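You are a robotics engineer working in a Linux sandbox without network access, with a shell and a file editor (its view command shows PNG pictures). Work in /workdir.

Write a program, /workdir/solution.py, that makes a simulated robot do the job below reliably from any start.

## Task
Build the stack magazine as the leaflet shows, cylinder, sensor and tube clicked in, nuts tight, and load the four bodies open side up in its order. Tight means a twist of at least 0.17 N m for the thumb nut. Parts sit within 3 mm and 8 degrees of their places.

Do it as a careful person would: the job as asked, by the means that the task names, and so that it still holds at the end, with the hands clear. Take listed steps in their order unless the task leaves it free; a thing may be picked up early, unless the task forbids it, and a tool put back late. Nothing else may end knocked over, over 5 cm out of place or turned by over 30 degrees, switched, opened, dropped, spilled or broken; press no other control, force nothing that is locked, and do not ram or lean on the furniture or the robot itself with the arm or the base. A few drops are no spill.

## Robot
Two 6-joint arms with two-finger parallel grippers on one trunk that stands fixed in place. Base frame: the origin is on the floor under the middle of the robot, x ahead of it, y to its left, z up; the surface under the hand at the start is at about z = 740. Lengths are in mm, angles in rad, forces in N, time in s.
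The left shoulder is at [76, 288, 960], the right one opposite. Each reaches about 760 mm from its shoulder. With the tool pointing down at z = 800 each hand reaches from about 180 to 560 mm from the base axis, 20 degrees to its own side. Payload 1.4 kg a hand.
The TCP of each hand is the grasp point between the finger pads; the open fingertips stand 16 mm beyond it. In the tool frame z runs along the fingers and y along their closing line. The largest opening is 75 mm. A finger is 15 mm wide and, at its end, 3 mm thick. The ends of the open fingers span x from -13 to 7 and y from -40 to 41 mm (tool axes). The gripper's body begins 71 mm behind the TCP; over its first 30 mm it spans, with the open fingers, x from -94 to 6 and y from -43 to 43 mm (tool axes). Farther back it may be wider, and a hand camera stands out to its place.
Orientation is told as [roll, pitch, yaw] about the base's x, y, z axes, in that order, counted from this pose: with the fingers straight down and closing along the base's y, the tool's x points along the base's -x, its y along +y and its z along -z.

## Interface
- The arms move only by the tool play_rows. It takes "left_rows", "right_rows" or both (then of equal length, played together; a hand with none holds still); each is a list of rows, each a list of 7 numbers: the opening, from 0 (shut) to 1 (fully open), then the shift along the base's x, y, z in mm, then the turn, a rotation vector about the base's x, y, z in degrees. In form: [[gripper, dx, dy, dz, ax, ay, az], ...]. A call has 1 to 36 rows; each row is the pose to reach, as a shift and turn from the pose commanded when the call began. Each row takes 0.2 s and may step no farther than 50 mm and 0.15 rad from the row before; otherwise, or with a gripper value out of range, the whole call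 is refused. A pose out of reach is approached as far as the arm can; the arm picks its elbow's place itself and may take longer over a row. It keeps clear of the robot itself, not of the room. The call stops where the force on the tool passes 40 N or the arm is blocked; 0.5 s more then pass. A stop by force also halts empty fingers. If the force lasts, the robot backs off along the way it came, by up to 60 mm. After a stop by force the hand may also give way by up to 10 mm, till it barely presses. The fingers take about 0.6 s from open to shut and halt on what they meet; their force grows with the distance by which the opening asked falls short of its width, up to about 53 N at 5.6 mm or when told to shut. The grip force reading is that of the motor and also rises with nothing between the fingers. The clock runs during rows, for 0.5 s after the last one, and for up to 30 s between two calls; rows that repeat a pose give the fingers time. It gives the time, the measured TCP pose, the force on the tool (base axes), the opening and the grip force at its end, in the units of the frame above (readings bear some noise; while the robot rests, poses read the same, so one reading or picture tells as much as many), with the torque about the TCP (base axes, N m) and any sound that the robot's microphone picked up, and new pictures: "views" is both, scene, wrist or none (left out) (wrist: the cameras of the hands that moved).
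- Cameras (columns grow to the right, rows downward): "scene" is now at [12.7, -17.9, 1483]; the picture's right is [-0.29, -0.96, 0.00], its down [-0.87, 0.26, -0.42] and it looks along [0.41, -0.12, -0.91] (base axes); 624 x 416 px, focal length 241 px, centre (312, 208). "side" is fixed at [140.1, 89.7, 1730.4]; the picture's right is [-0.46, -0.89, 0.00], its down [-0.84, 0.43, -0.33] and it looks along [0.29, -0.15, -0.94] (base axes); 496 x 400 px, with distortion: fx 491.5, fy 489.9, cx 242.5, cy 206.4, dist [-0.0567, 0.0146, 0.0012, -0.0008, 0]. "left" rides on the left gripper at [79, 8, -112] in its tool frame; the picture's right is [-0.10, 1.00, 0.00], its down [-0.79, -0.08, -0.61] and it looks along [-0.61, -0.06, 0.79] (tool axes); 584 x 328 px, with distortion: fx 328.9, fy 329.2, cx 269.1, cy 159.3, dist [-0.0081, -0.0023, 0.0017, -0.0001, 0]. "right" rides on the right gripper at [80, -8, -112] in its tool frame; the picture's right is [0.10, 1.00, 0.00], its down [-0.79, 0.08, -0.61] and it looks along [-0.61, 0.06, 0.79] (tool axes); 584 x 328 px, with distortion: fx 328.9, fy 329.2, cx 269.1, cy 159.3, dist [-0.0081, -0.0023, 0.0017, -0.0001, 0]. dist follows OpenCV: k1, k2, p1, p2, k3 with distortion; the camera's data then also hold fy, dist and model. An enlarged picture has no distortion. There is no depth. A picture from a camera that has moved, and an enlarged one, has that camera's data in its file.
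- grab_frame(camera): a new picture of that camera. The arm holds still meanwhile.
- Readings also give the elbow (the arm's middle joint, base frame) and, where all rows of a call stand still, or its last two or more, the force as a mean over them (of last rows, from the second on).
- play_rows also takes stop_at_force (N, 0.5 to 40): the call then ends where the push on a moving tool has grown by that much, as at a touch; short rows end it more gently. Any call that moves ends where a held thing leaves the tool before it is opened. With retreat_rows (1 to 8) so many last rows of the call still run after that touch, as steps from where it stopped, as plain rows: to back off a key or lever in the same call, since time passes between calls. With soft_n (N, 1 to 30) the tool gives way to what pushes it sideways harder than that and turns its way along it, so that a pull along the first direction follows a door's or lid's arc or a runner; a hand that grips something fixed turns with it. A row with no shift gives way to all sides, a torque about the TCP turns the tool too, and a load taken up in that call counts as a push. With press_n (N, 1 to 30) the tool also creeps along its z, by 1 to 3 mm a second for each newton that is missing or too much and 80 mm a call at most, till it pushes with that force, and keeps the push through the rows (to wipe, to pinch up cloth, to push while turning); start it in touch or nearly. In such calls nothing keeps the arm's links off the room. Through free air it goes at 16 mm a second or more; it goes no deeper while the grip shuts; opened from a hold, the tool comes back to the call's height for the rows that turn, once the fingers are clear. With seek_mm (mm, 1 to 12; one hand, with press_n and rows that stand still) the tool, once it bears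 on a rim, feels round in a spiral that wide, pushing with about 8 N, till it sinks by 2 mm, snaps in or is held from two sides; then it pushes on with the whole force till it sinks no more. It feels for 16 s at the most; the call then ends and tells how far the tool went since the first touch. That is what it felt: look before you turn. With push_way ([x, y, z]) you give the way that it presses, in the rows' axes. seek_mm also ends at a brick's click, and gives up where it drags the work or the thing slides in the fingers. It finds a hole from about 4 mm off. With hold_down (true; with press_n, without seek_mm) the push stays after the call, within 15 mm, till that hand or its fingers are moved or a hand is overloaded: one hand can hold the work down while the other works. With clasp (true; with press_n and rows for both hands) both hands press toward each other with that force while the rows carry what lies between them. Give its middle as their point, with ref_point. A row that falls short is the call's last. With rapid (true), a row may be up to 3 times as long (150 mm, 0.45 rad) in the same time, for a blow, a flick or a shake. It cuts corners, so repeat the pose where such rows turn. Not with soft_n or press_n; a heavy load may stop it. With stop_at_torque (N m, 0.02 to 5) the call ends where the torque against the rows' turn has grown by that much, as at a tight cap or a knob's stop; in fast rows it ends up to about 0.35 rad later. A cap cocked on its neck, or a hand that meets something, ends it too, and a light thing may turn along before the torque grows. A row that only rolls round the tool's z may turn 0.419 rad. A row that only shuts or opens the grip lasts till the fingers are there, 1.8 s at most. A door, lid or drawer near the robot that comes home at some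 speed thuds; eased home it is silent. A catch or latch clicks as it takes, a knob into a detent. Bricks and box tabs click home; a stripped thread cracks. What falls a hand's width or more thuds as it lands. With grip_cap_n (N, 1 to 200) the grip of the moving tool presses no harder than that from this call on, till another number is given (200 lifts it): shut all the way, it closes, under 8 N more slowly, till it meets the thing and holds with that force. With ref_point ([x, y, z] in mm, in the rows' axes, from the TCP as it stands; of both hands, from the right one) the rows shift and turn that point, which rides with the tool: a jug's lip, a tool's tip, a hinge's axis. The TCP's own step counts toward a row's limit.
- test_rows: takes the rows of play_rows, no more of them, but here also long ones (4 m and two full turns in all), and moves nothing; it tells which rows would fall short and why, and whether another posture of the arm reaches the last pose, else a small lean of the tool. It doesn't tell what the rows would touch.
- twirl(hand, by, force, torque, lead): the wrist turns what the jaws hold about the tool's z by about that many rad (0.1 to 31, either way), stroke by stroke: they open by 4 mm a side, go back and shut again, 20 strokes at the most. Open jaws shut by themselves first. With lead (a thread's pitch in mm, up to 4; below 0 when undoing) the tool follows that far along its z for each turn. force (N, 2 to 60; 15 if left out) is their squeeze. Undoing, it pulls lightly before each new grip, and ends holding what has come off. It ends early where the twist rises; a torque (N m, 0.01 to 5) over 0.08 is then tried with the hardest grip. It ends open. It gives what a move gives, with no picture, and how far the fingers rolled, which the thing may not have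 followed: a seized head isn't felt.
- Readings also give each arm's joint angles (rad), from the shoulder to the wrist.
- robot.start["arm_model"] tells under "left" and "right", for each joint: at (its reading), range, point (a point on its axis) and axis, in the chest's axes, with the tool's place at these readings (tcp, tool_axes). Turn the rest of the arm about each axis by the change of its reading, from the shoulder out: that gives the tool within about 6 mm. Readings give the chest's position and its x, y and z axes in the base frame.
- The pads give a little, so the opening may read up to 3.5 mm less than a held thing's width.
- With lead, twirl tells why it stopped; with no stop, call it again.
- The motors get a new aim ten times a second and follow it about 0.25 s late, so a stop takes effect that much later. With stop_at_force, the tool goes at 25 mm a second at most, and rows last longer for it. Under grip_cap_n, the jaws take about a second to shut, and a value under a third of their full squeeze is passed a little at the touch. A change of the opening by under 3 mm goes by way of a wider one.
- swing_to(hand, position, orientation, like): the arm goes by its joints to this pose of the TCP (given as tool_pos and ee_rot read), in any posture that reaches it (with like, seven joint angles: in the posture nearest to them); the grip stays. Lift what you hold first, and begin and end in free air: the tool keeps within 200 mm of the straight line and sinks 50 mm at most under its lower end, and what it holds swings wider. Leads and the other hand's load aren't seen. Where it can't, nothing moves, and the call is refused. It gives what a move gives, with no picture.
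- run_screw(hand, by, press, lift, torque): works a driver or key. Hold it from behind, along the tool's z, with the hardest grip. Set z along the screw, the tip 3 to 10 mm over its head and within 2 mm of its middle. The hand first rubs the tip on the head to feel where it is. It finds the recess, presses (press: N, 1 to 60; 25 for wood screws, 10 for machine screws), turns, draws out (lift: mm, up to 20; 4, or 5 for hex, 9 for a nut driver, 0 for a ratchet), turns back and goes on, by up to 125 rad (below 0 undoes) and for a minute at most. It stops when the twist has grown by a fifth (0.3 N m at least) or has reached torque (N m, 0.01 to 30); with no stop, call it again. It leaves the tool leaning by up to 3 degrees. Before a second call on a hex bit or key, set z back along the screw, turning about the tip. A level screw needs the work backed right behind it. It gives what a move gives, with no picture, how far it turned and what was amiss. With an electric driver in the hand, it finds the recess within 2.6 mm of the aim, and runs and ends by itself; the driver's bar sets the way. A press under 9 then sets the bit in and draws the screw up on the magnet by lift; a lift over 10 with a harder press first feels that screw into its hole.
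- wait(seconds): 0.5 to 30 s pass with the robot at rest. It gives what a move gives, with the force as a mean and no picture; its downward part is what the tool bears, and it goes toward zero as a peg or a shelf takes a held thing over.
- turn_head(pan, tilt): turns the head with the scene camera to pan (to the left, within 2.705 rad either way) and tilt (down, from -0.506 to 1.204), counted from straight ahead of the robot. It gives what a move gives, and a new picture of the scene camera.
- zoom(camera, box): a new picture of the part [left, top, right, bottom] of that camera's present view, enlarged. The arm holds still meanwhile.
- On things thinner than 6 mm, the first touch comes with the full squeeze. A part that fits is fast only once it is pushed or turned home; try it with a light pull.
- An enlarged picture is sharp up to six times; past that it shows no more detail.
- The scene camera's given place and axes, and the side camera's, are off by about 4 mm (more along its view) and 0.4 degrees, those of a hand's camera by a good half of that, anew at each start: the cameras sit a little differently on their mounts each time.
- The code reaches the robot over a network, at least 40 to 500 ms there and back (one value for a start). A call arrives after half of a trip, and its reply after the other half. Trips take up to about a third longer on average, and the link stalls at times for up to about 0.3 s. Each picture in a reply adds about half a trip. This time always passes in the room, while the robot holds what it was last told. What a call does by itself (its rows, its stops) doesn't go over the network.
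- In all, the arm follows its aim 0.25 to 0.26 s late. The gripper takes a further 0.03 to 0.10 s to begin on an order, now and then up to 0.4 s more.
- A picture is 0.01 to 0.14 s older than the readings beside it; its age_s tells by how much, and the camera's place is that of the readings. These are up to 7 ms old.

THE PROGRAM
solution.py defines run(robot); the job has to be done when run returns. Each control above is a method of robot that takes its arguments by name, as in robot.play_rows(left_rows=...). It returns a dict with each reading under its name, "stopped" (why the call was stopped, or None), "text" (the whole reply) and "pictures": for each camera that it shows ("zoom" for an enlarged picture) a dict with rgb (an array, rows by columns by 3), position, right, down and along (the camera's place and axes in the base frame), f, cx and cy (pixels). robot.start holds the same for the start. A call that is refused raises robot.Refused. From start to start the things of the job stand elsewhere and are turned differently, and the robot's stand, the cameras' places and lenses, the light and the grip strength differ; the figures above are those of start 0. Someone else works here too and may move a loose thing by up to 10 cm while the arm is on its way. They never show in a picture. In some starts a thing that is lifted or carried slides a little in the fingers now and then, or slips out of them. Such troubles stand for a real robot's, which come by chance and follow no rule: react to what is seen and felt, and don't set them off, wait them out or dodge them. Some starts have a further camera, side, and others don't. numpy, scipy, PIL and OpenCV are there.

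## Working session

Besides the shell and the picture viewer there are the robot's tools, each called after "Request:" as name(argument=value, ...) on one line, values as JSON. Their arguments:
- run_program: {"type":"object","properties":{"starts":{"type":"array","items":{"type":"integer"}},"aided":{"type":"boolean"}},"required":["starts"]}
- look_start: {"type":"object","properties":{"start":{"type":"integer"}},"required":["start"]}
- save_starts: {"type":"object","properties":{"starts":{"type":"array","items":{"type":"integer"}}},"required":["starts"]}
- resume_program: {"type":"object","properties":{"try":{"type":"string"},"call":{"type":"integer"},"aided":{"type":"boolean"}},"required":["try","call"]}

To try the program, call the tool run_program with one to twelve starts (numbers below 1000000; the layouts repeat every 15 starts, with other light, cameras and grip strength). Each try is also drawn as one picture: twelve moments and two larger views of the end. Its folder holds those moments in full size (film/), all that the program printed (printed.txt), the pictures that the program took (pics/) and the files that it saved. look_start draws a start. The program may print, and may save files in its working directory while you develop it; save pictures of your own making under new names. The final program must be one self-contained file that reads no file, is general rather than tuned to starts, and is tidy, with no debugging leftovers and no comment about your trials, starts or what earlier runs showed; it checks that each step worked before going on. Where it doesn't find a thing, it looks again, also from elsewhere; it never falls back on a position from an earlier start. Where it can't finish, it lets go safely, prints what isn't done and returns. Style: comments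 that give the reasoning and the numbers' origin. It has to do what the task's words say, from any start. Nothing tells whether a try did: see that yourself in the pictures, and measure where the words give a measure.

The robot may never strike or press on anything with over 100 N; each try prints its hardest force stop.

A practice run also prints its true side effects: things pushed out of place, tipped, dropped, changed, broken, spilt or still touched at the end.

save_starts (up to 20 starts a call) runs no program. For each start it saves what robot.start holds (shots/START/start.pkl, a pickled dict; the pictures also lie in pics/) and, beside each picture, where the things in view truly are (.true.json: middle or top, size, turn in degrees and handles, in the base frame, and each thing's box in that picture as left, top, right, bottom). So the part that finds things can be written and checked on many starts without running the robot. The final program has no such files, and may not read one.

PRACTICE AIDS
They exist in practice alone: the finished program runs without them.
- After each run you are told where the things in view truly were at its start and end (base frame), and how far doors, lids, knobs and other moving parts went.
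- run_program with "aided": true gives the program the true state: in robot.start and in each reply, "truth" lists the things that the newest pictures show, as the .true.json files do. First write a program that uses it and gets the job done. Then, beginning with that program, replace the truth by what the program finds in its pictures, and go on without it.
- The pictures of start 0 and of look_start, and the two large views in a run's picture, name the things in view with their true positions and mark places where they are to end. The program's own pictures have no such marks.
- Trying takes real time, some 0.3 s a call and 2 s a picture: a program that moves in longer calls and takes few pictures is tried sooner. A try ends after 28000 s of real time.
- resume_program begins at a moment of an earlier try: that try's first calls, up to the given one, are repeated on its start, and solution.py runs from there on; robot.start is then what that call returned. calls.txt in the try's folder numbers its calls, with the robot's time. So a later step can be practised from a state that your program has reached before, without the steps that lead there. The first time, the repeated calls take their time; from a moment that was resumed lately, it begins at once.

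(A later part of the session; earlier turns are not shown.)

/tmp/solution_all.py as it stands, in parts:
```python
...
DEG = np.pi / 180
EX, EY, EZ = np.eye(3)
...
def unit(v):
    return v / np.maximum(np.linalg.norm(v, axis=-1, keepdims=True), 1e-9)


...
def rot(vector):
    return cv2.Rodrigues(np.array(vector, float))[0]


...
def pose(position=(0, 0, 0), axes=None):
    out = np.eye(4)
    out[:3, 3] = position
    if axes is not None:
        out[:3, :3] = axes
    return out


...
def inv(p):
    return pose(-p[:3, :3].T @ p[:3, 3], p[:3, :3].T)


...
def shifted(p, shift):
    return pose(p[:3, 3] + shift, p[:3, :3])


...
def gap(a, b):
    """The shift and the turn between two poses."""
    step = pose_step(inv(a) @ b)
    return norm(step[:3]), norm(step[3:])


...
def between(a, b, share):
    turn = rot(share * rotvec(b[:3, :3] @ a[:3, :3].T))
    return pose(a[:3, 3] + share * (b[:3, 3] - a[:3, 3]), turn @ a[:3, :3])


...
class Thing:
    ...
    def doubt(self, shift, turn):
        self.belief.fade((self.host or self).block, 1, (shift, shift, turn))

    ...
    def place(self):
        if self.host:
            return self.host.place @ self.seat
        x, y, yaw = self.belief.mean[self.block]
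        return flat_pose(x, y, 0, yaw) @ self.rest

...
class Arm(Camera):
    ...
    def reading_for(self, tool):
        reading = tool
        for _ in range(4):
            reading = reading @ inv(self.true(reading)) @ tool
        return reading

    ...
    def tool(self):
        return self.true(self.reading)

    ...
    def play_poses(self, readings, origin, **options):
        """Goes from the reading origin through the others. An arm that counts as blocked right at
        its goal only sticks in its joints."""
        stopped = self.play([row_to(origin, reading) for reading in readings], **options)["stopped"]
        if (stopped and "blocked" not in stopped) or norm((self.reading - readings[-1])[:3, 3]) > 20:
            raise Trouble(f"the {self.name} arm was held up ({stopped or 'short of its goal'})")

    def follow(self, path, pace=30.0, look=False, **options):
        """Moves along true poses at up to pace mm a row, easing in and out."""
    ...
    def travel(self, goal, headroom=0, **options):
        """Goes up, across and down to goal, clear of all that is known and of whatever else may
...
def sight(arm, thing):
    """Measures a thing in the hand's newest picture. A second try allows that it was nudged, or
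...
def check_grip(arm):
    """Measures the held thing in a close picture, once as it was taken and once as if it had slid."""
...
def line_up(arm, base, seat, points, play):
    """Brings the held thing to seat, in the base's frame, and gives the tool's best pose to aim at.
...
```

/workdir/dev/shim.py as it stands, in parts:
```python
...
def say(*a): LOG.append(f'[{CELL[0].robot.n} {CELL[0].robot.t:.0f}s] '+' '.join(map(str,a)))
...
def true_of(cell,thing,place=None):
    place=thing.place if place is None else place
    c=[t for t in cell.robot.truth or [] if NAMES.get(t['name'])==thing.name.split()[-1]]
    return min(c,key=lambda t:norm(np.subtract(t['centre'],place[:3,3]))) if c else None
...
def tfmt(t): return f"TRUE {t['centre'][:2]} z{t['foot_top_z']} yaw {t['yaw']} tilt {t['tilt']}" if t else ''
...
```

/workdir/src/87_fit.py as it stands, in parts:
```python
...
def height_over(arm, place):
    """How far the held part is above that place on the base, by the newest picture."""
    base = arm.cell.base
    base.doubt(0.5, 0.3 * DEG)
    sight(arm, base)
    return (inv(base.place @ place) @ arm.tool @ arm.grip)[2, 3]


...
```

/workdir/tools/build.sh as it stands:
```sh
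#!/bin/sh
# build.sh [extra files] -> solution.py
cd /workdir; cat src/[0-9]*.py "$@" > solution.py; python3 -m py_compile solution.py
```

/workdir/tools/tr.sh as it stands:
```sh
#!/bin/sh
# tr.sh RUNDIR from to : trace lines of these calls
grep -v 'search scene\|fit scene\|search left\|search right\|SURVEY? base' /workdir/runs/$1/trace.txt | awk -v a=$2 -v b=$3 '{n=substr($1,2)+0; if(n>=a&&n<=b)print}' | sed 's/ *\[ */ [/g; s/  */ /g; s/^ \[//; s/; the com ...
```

```bash
cd /workdir; d=$(ls runs | tail -1); tools/tr.sh $d 0 9999 140 | grep -v "fit right base" | grep -B1 "<<<\|>>>\|CLICK\|held"  | grep -v "^--"
```

```text
496 1208s] took tube in 7 w 46.8 gf 57.9
499 1218s] held tube d1 sup 0.86 [0.1 0. -0. ] [0.2 -0.1 0. ] w 46.8
502 1233s] lined in 3 [-0.3 -0.2 0.2] [-0. 0.1 -0.1]
502 1233s] >>> edge 0 0 side [0.33 0.94 0. ]
505 1252s] at [-5.2 2.6 9.2] [0.8 1.5 0.4] F [-2.7, -2.1, 5.9]
505 1252s] <<< 9.2 TRUE [398.0, 27.0] z [791.0, 877.0] yaw 3.0 tilt 2
506 1255s] at [-3.3 2.5 9.8] [0.4 0.9 0.3] F [-2.0, -1.5, 1.7]
507 1255s] held tube d1 sup 0.86 [0.1 0. -0. ] [0.1 -0.1 0. ] w 46.8
510 1271s] lined in 3 [0.9 -0. -0.5] [0.1 -0.4 -0.1]
510 1271s] >>> edge 0 2.5 side [0.34 0.94 0.01]
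513 1290s] at [-6.1 5.3 9.6] [1. 2.2 0.7] F [-3.0, -3.4, 5.8]
513 1290s] <<< 9.6 TRUE [400.0, 29.0] z [791.0, 878.0] yaw 3.0 tilt 3
514 1293s] at [-4.9 5.5 9.9] [0.8 1.7 0.5] F [-2.9, -1.0, 2.6]
515 1293s] held tube d1 sup 0.84 [0.1 0. -0.1] [0. -0.1 0. ] w 46.8
518 1308s] lined in 3 [0.6 0.6 -0.3] [0.2 -0.1 0.1]
518 1308s] >>> edge -2.5 0 side [0.33 0.94 0. ]
521 1326s] at [-7.6 3.9 9.2] [0.9 2. 0.3] F [-2.3, -2.9, 7.9]
521 1326s] <<< 9.2 TRUE [398.0, 29.0] z [790.0, 877.0] yaw 3.0 tilt 3
522 1329s] at [-5.8 3.9 10. ] [0.6 1.3 0.2] F [-3.3, -1.5, 1.0]
523 1329s] held tube d1 sup 0.85 [0.1 0. -0.1] [-0.1 -0.2 -0. ] w 46.7
525 1340s] lined in 2 [-0.1 0.1 -0.9] [0. -0.4 -0.3]
525 1340s] >>> edge -1.5 -1.5 side [0.34 0.94 0. ]
528 1358s] at [-5.7 3. 9.3] [1.7 1.7 0.2] F [-2.0, -1.7, 5.8]
528 1358s] <<< 9.3 TRUE [398.0, 27.0] z [790.0, 877.0] yaw 3.0 tilt 3
529 1361s] at [-4.4 1.7 9.8] [1.2 1.2 0.1] F [-1.4, -1.3, 1.3]
530 1361s] held tube d1 sup 0.85 [0.1 0. -0.1] [-0.1 -0.2 -0. ] w 46.7
532 1371s] lined in 2 [0.8 -0.2 -0.4] [-0.4 -0.3 -0.2]
532 1371s] >>> edge 0 1.5 side [0.34 0.94 0.01]
535 1390s] at [-4.7 2.6 9.4] [0.6 2.2 0.2] F [-3.4, -3.8, 7.6]
535 1390s] <<< 9.4 TRUE [399.0, 26.0] z [790.0, 878.0] yaw 3.0 tilt 3
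536 1393s] at [-4. 3. 9.8] [0.6 1.6 0.2] F [-1.7, -1.9, 0.8]
537 1393s] held tube d1 sup 0.84 [0.1 0. -0.1] [-0.1 -0.2 -0. ] w 46.7
539 1404s] lined in 2 [0.9 -0.5 -0.5] [-0.3 -0.2 -0.2]
539 1404s] >>> edge 2.5 0 side [0.34 0.94 -0. ]
542 1422s] at [0.8 0. 1.3] [0.4 0.7 0.2] F [1.4, -0.3, 0.1]
542 1422s] <<< 1.3 TRUE [400.0, 21.0] z [782.0, 868.0] yaw 3.0 tilt 1
543 1426s] at [2. -0.4 13.9] [0.3 0.3 0.1] F [0.4, -0.5, -1.0]
544 1426s] held tube d1 sup 0.86 [0.1 0. -0.1] [-0.2 -0.1 -0. ] w 46.7
546 1437s] lined in 2 [0.5 -0.7 -1.4] [-0.1 -0.1 -0.1]
546 1437s] >>> edge 0 -2.5 side [0.34 0.94 0. ]
549 1455s] at [-5.6 2.7 9.1] [1.5 2. 0.3] F [-0.3, -2.2, 7.8]
549 1455s] <<< 9.1 TRUE [398.0, 26.0] z [790.0, 877.0] yaw 3.0 tilt 3
550 1458s] at [-4.6 1.5 9.7] [1.1 1.3 0.2] F [-0.7, -0.1, 1.1]
551 1458s] held tube d1 sup 0.84 [0.1 -0. -0.1] [-0.2 -0.1 -0. ] w 46.7
555 1477s] lined in 4 [0.3 -0.7 0.1] [-0. -0.2 0.1]
555 1477s] >>> edge -1.5 1.5 side [0.34 0.94 0.01]
558 1496s] at [-6.9 2.7 9.4] [0.7 2.3 0.4] F [-1.0, -2.9, 9.7]
558 1496s] <<< 9.4 TRUE [398.0, 28.0] z [790.0, 878.0] yaw 3.0 tilt 3
559 1499s] at [-6.8 3.1 10. ] [0.4 1.7 0.5] F [0.8, 0.3, 3.4]
560 1499s] held tube d1 sup 0.84 [0.1 -0. -0.1] [-0.2 -0.2 -0. ] w 46.7
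564 1518s] lined in 4 [0.5 0.7 0.3] [0.1 -0.1 0.2]
564 1518s] >>> edge 1.5 1.5 side [0.33 0.94 -0.01]
567 1537s] at [-4.7 2.6 9.3] [0.5 2. 0.4] F [-0.7, -1.4, 10.1]
567 1537s] <<< 9.3 TRUE [399.0, 26.0] z [790.0, 877.0] yaw 3.0 tilt 3
568 1539s] at [-4.6 2.9 9.8] [0.5 1.7 0.4] F [-0.4, 0.0, 2.4]
569 1539s] held tube d1 sup 0.84 [0.1 -0. -0.1] [-0.1 -0.1 -0. ] w 46.7
573 1559s] lined in 4 [-0.3 0.5 0. ] [0.1 -0.1 0.2]
573 1559s] >>> edge 1.5 -1.5 side [0.34 0.94 -0.01]
576 1578s] at [0.5 -0.3 1.3] [0.9 0.7 0. ] F [0.3, -0.1, 0.2]
576 1578s] <<< 1.3 TRUE [400.0, 21.0] z [782.0, 868.0] yaw 3.0 tilt 2
```

```bash
cd /workdir; cat > dev/e_tube.py <<'E'
def insert(arm, seat, place):
    base, thing = arm.cell.base, arm.held
    points = np.zeros((1, 3))
    arm.travel(base.place @ shifted(place, (seat.depth + 12) * EZ) @ inv(arm.grip), look=True)
    arm.clicked=False
    A=((-6, 4.5, 9), (-6, -10, 9), (-3,-10,9),(0,-10,9),(2,-10,9),(4.5, -11, 9), (3.5, -12, 5), (0.5, -11.5, 0))
    for steps,sign,along,across in [(A,1,0,0),(A,-1,0,0),(A,1,0,1.5)]:
        check_grip(arm); sight(arm, base)
        side = (inv(base.place) @ arm.tool)[:3, 1]
        above = shifted(place, along * np.cross(side, EZ) + across * side + (seat.depth + 3) * EZ)
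        aim = line_up(arm, base, above, points, 0.8)
        bottom, axis = (aim @ arm.grip)[:3, 3], sign*unit(aim[:3, 1] * [1, 1, 0])
        say('>>>',along,across,sign); F=pose(axes=np.c_[np.cross(axis,EZ),axis,EZ]); origin=arm.reading
        for ahead,up,tip in steps:
            goal=arm.reading_for(pose(bottom + ahead * np.cross(axis, EZ) + up * EZ, rot(tip * DEG * axis)) @ pose(-bottom) @ aim)
            s,t=gap(origin,goal); n=int(max(s,100*t)/1.5)+2
            arm.play_poses([between(origin,goal,min(k/n,1)) for k in range(1,n+2)],origin,views='wrist'); origin=goal
            base.doubt(0.5,0.3*DEG); sight(arm,base); p=arm.tool@arm.grip; b=(base.place@place)[:3,3]
            say('   cmd',ahead,up+3,tip,'is',((p[:3,3]-b-9.6*EZ)@F[:3,:3]).round(1),'tip',(p[:3,2]@F[:3,:3])[:2]/DEG,'F',np.array(arm.reply[arm.name+'_wrist_force'])@F[:3,:3],tfmt(true_of(arm.cell,thing,base.place@place)))
        h=height_over(arm,place)
        arm.follow([shifted(arm.tool,(seat.depth+8-h)*EZ)],pace=2,look=True)
    raise Enough
E
tools/build.sh dev/shim.py dev/state.py dev/e_tube.py dev/trace.py
```

```text
(no output)
```

Request:
resume_program(try="032_start57", call=486, aided=true)

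```text
start 57: the program ran to its end; ended at 1326 s after 46 calls; force stops 0; side effects: mg tube is still touched; picture: runs/036_start57/film.png
truly, at the start (base frame, mm): magazine base middle [483.0, 30.0, 771.0], turned -85.0 degrees; pusher block middle [423.0, 243.0, 751.0], turned 59.0 degrees; tube bridge middle [338.0, 41.0, 747.0], turned -1.0 degrees; wide-bore cylinder body middle [431.0, -196.0, 752.0], turned -133.0 degrees; wide-bore cylinder body middle [383.0, -368.0, 752.0], turned -110.0 degrees; wide-bore cylinder body middle [497.0, -297.0, 752.0], turned -51.0 degrees; wide-bore cylinder body middle [347.0, -207.0, 752.0], turned 20.0 degrees; feed cylinder middle [597.0, -8.0, 756.0], turned -87.0 degrees; light sensor middle [297.0, -66.0, 761.0], turned 60.0 degrees; thumb nut middle [270.0, 43.0, 746.0], turned 175.0 degrees; thumb nut middle [363.0, -293.0, 746.0], turned -108.0 degrees; stack tube middle [580.0, -178.0, 782.0], turned -159.0 degrees
truly, at the end (base frame, mm): magazine base middle [428.0, -11.0, 771.0], turned -49.0 degrees; pusher block middle [430.0, -13.0, 763.0], turned -48.0 degrees; tube bridge middle [399.0, 23.0, 785.0], turned 132.0 degrees; wide-bore cylinder body middle [431.0, -196.0, 752.0], turned -133.0 degrees; wide-bore cylinder body middle [383.0, -368.0, 752.0], turned -110.0 degrees; wide-bore cylinder body middle [497.0, -297.0, 752.0], turned -51.0 degrees; wide-bore cylinder body middle [347.0, -207.0, 752.0], turned 20.0 degrees; feed cylinder middle [471.0, -59.0, 774.0], turned -48.0 degrees; light sensor middle [398.0, 93.0, 769.0], turned -49.0 degrees; thumb nut middle [442.0, 61.0, 798.0], turned -102.0 degrees; thumb nut middle [355.0, -16.0, 798.0], turned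 73.0 degrees; stack tube middle [401.0, 22.0, 839.0], turned 3.0 degrees; magazine leaflet middle [761.0, 63.0, 873.0], turned -85.0 degrees
calls 532 t 1325.3
```

```bash
cd /workdir; d=$(ls runs | tail -1); tools/tr.sh $d 0 9999 170 | grep  "cmd\|>>>\|CLICK\|held\|lined\|!!!"
```

```text
499 1217s] held tube d1 sup 0.84 [-0.2 -0. 0.2] [-0.1 -0. -0. ] w 46.8
500 1223s] lined in 1 [-0.7 0.3 -0.3] [-0.2 -0. -0.2]
500 1223s] >>> 0 0 1
501 1227s] cmd -6 7.5 9 is [-5.3 -0.8 5.9] tip [8.9 0.07] F [-0.72 0.08 -0.4 ] TRUE [399.0, 21.0] z [792.0, 885.0] yaw 3.0 tilt 9
502 1231s] cmd -6 -7 9 is [-5.6 0.1 -1. ] tip [9.88 0.2 ] F [3.35 -5.8 7.4 ] TRUE [400.0, 21.0] z [786.0, 880.0] yaw 3.0 tilt 10
503 1234s] cmd -3 -7 9 is [-5.7 -0. -0.8] tip [10.37 0.17] F [2.51 2.43 7.2 ] TRUE [400.0, 21.0] z [785.0, 880.0] yaw 2.0 tilt 11
504 1237s] cmd 0 -7 9 is [-5.4 -0. -0.8] tip [10.99 0.18] F [0.05 1.17 6.2 ] TRUE [400.0, 20.0] z [785.0, 880.0] yaw 2.0 tilt 12
505 1239s] cmd 2 -7 9 is [-4.9 0. -0.6] tip [11.02 0.16] F [0.71 -4.07 4.8 ] TRUE [401.0, 20.0] z [785.0, 880.0] yaw 3.0 tilt 12
506 1242s] cmd 4.5 -8 9 is [-4.1 0.1 -0.8] tip [11.29 0.19] F [-0.98 -1.33 3.9 ] TRUE [401.0, 19.0] z [784.0, 880.0] yaw 3.0 tilt 12
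507 1245s] cmd 3.5 -9 5 is [-3.1 0.3 -1.5] tip [7.62 0.44] F [2.26 -3.19 7.4 ] TRUE [401.0, 20.0] z [786.0, 878.0] yaw 3.0 tilt 8
508 1248s] cmd 0.5 -8.5 0 is [-3.2 -0.1 -0.4] tip [1.84 0.16] F [3.17 -3.35 9. ] TRUE [399.0, 24.0] z [790.0, 877.0] yaw 3.0 tilt 3
510 1252s] held tube d1 sup 0.84 [-0.2 -0. 0.2] [-0.1 -0. -0. ] w 46.7
511 1257s] lined in 1 [0.6 -0.2 -0.8] [-0.3 -0.7 -0.3]
511 1257s] >>> 0 0 -1
512 1261s] cmd -6 7.5 9 is [-7. -0.4 8. ] tip [9.06 0.05] F [-1.73 3.42 -0.9 ] TRUE [400.0, 22.0] z [795.0, 887.0] yaw 3.0 tilt 9
513 1265s] cmd -6 -7 9 is [-4.6 -0.4 -0.8] tip [8.67 0.11] F [0.31 -2.4 10. ] TRUE [399.0, 24.0] z [787.0, 879.0] yaw 3.0 tilt 8
514 1268s] cmd -3 -7 9 is [-2.9 -0. -0.9] tip [8.52 0.12] F [-1.91 1.65 7.4 ] TRUE [398.0, 26.0] z [787.0, 878.0] yaw 3.0 tilt 8
515 1270s] cmd 0 -7 9 is [-0.4 0.5 -6. ] tip [8.9 -0.03] F [-1.96 1.02 3. ] TRUE [397.0, 28.0] z [781.0, 873.0] yaw 3.0 tilt 9
516 1272s] cmd 2 -7 9 is [-0.4 0.2 -5.9] tip [9.29 0.02] F [-2.26 2.66 3.7 ] TRUE [397.0, 28.0] z [781.0, 873.0] yaw 3.0 tilt 9
517 1275s] cmd 4.5 -8 9 is [-0.4 0.1 -5.7] tip [9.77 0. ] F [-3.3 3.53 3.4 ] TRUE [397.0, 29.0] z [781.0, 874.0] yaw 3.0 tilt 10
518 1278s] cmd 3.5 -9 5 is [0. 0.2 -7.2] tip [5.46 0.29] F [-0.69 -3.5 3. ] TRUE [398.0, 26.0] z [781.0, 871.0] yaw 2.0 tilt 5
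519 1281s] cmd 0.5 -8.5 0 is [-0.8 -0.1 -9.2] tip [0.91 0.21] F [2.95 -3.6 0.9 ] TRUE [399.0, 23.0] z [782.0, 866.0] yaw 2.0 tilt 0
521 1286s] held tube d1 sup 0.86 [-0.2 -0. 0.2] [-0.2 0.6 -0. ] w 46.7
523 1295s] lined in 2 [0. -0.2 -0.2] [-0.1 0.2 0.1]
523 1295s] >>> 0 1.5 1
524 1300s] cmd -6 7.5 9 is [-6.2 0.9 5.5] tip [8.7 0.17] F [-1.13 3.05 -0.9 ] TRUE [400.0, 23.0] z [792.0, 885.0] yaw 3.0 tilt 9
525 1304s] cmd -6 -7 9 is [-5.9 1.2 -0.2] tip [10.18 0.2 ] F [2.2 -3.6 6.8] TRUE [401.0, 21.0] z [786.0, 880.0] yaw 3.0 tilt 11
526 1306s] cmd -3 -7 9 is [-6.8 0.5 -0.3] tip [10.69 0.17] F [1.87 -0.44 7.7 ] TRUE [400.0, 22.0] z [786.0, 880.0] yaw 3.0 tilt 11
527 1308s] cmd 0 -7 9 is [-7. 0. 0.1] tip [10.93 0.11] F [0.74 -2.68 4.4 ] TRUE [400.0, 22.0] z [786.0, 880.0] yaw 3.0 tilt 11
528 1311s] cmd 2 -7 9 is [-6.2 0.1 -0.2] tip [11.41 0.19] F [-0.62 -3.64 5. ] TRUE [400.0, 20.0] z [785.0, 880.0] yaw 3.0 tilt 12
529 1314s] cmd 4.5 -8 9 is [-2.5 0.4 -1.7] tip [11.01 0.25] F [-0.1 -1.04 3.1 ] TRUE [402.0, 17.0] z [784.0, 879.0] yaw 3.0 tilt 12
530 1317s] cmd 3.5 -9 5 is [-0.1 0.6 -6.5] tip [6.46 0.42] F [-0.33 6.07 0.7 ] TRUE [402.0, 19.0] z [781.0, 872.0] yaw 3.0 tilt 7
531 1320s] cmd 0.5 -8.5 0 is [0.4 0.3 -7.2] tip [0.26 0.16] F [0.41 2.32 1.2 ] TRUE [400.0, 22.0] z [784.0, 869.0] yaw 3.0 tilt 1
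```

```bash
cd /workdir; wc -l src/*; ls dev tools
```

```text
# NOTES (persistent)
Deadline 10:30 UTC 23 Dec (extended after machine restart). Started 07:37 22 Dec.
tools/simplan.py out.png starts... = offline planner check (tools/front.json = table edges). Table front: take FIRST edge going from table toward robot (stand edge is stronger).
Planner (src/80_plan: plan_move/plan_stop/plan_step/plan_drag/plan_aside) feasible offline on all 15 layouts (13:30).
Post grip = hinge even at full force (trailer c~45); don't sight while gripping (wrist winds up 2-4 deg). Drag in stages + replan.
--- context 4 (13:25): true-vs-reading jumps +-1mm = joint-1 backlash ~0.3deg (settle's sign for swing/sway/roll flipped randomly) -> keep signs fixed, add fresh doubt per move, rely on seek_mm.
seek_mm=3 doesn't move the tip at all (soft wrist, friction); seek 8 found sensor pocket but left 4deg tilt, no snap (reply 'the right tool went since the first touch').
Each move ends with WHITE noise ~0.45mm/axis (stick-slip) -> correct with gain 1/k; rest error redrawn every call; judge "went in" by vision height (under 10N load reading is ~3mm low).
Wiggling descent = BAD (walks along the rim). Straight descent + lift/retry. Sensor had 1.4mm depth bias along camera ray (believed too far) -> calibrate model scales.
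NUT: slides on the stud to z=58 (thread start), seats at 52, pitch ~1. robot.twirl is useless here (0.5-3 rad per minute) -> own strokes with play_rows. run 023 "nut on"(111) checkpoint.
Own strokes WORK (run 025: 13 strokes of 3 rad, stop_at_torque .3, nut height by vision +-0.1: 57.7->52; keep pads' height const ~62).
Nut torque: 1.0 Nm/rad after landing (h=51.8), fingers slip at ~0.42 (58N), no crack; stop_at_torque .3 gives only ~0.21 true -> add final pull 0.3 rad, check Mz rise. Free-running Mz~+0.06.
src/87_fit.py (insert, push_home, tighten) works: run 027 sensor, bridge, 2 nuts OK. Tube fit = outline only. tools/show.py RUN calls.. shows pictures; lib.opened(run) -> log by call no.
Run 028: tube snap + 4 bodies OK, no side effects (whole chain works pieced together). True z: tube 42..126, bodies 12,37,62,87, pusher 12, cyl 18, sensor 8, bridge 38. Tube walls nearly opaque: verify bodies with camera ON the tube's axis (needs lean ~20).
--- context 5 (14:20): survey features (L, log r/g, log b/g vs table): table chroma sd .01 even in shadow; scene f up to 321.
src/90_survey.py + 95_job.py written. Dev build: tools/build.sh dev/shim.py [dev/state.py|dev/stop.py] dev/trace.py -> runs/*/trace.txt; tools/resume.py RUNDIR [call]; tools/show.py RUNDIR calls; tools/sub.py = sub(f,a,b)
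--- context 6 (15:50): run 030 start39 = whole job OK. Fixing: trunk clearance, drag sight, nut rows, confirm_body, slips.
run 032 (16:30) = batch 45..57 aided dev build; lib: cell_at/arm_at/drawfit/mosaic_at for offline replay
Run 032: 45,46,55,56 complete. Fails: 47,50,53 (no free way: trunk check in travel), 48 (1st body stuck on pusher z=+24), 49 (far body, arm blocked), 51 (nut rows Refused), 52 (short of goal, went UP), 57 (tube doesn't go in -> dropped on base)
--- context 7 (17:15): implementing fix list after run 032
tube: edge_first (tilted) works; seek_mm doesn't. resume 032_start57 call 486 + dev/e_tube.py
   120 src/10_geometry.py
   172 src/20_shapes.py
   181 src/30_parts.py
   221 src/40_vision.py
   126 src/50_arm.py
   130 src/60_world.py
   361 src/70_robot.py
    42 src/75_cell.py
   238 src/80_plan.py
   153 src/85_hands.py
   198 src/87_fit.py
   292 src/90_survey.py
   147 src/95_job.py
  2381 total
dev:
e_trunk.py
e_tube.py
shim.py
state.py
stop.py
trace.py

tools:
build.sh
front.json
lay.py
lib.py
mont.py
params.py
resume.py
show.py
simplan.py
sub.py
sv.py
tr.sh
```

```bash
cd /workdir; cat src/95_job*
```

```text
# ---------------------------------------------------------------------------
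# The job: the leaflet's steps in their order, each one checked.
# ---------------------------------------------------------------------------

def relocate(move):
    take(move.arm, move.thing, move.hold, move.width)
    put(move.arm, move.goal)


def bring_base(cell):
    """Drags the base to where the hands can work on it, after clearing the way."""
    for _ in range(14):
        move = plan_drag(cell)
        if not move:
            return
        if in_lane(cell, move):
            relocate(plan_aside(cell, move, move.goal))
        else:
            drag(move)
    raise Trouble("the base doesn't get to a good place")


def fill(cell, seat):
    """Brings a part to its seat, by way of the table if one grip won't do; gives the arm."""
    if not cell.loose(seat.name):
        raise Trouble(f"the {seat.name} can't be found")
    facing_known = seat.name != "sensor"
    for _ in range(6):
        if not facing_known and tilt_of(cell.loose("sensor")[0].place) < 0.5:
            find_window(cell, cell.loose("sensor")[0])
            facing_known = True
        move, ends_there = plan_step(cell, seat)
        if ends_there:
            arm, place = move.arm, inv(cell.base.place) @ move.goal
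            take(arm, move.thing, move.hold, move.width)
            insert(arm, seat, place)
            if seat.name == "pusher":
                push_to_stop(arm)
                place[0, 3] = PUSHER_STOP - 0.5
            seat.part, move.thing.host, move.thing.seat = move.thing, cell.base, place
            arm.held = None
            if seat.name != "nut":
                leave(arm, 45)
            return arm
        relocate(move)
    raise Trouble(f"the {seat.name} can't be brought to its place")


def confirm(cell, arm, seat):
    """Checks by pictures, from up to three sides, that a part sits where it should. If it doesn't,
    it counts as loose again."""
    thing, base = seat.part, cell.base
    for _ in range(3):
        arm = arm or look_at(cell, thing)
        base.doubt(0.5, 0.3 * DEG)
        sight(arm, base)
        place, support = seated(arm, thing, 1.5, 1.5 * DEG)
        shift, turn = gap(thing.seat, place)
        if support > LEAST_SUPPORT and shift < 2.5 and turn < 4 * DEG:
            return
        arm.mishaps.append(arm.tool)
        arm = None
    seat.part = None
    thing.lay(base.place @ place, 2, 2 * DEG)
    raise Trouble(f"the {thing.name} doesn't sit as it should")


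def confirm_body(cell, seat):
    """Checks, by a look down the tube, that a body has dropped onto the ones before it."""
    thing, base = seat.part, cell.base
    below = sum(s.done for s in cell.seats if s.name.endswith("body"))
    bottom = pose((*seat.pose[:2, 3], 12.5 + 25 * below))
    for _ in range(3):
        rim = apply(base.place @ seat.pose, 10 * EZ)
        arm = look_from(cell, rim + np.array([(0, 0, 0), *(10 * spokes(EZ, 8)), *(20 * spokes(EZ, 8))]) + 170 * EZ, rim)
        sight(arm, base)
        view = arm.close_up(apply(inv(arm.eye(arm.view)[0]), rim + 24 * spokes(EZ, 8)), 10)
        found = []  # its size in the picture tells how high it is
        for height in range(0, 105 - 25 * below, 12):
            thing.seat = shifted(bottom, height * EZ)
            fit = arm.fit(view, thing, spread((1.5, 1.5, 5), 1 * DEG), doubt=5)
            found.append((fit.support, (inv(base.place @ bottom) @ arm.eye(view)[0] @ fit.place)[2, 3]))
        thing.seat = bottom
        support, height = max(found)
        if support > LEAST_SUPPORT and abs(height) < 8:
            return
        arm.mishaps.append(arm.tool)
    raise Trouble(f"the {thing.name} isn't seen on the stack")


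def work(cell, attempt):
    """Looks at the table and goes on from the first step that isn't done."""
    survey(cell, pan=(0.0, 0.2, -0.2)[attempt % 3])
    if cell.base.lost:
        raise Trouble("the base can't be found")
    if not any(seat.part for seat in cell.seats if seat.name == "bridge"):  # it covers the base's handles
        bring_base(cell)
    for seat in cell.seats:
        if seat.done:
            continue
        arm = None if seat.part else fill(cell, seat)
        if seat.name == "nut":
            tighten(*reach_nut(cell, seat.part, arm), seat.part)
        elif seat.name.endswith("body"):
            confirm_body(cell, seat)
        else:
            confirm(cell, arm, seat)
        seat.done = True


def let_go(arm):
    """Frees a hand after a trouble: it sets down what it still holds, and rises."""
    thing = arm.held
    if thing and arm.width > 4:
        arm.follow([arm.raised(arm.tool, 30)], pace=8)
        set_aside(arm)
    elif arm.tool[2, 3] < TABLE_Z + 160:
        leave(arm, 50)
    arm.held = None


def run(robot):
    cell = Cell(robot)
    for arm in cell.arms:
        arm.find_fingers()
    failures = []  # how many steps were done at each trouble
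    while len(failures) < 20 and failures[-6:].count(sum(seat.done for seat in cell.seats)) < 6:
        try:
            for arm in cell.arms if failures else ():
                let_go(arm)
            work(cell, failures.count(sum(seat.done for seat in cell.seats)))
            for arm in cell.arms:
                arm.park()
            print("The stack magazine is built and loaded.")
            return
        except (Trouble, robot.Refused) as trouble:
            print(f"Trouble: {trouble}.")
            failures.append(sum(seat.done for seat in cell.seats))
            for arm in cell.arms:
                arm.mishaps += [] if arm.errand is PARKS[arm.name] else [arm.errand]
    for arm in cell.arms:
        with contextlib.suppress(Trouble, robot.Refused):
            let_go(arm)
            arm.park()
    print("Not done:", ", ".join(seat.name for seat in cell.seats if not seat.done) or "any step")
```

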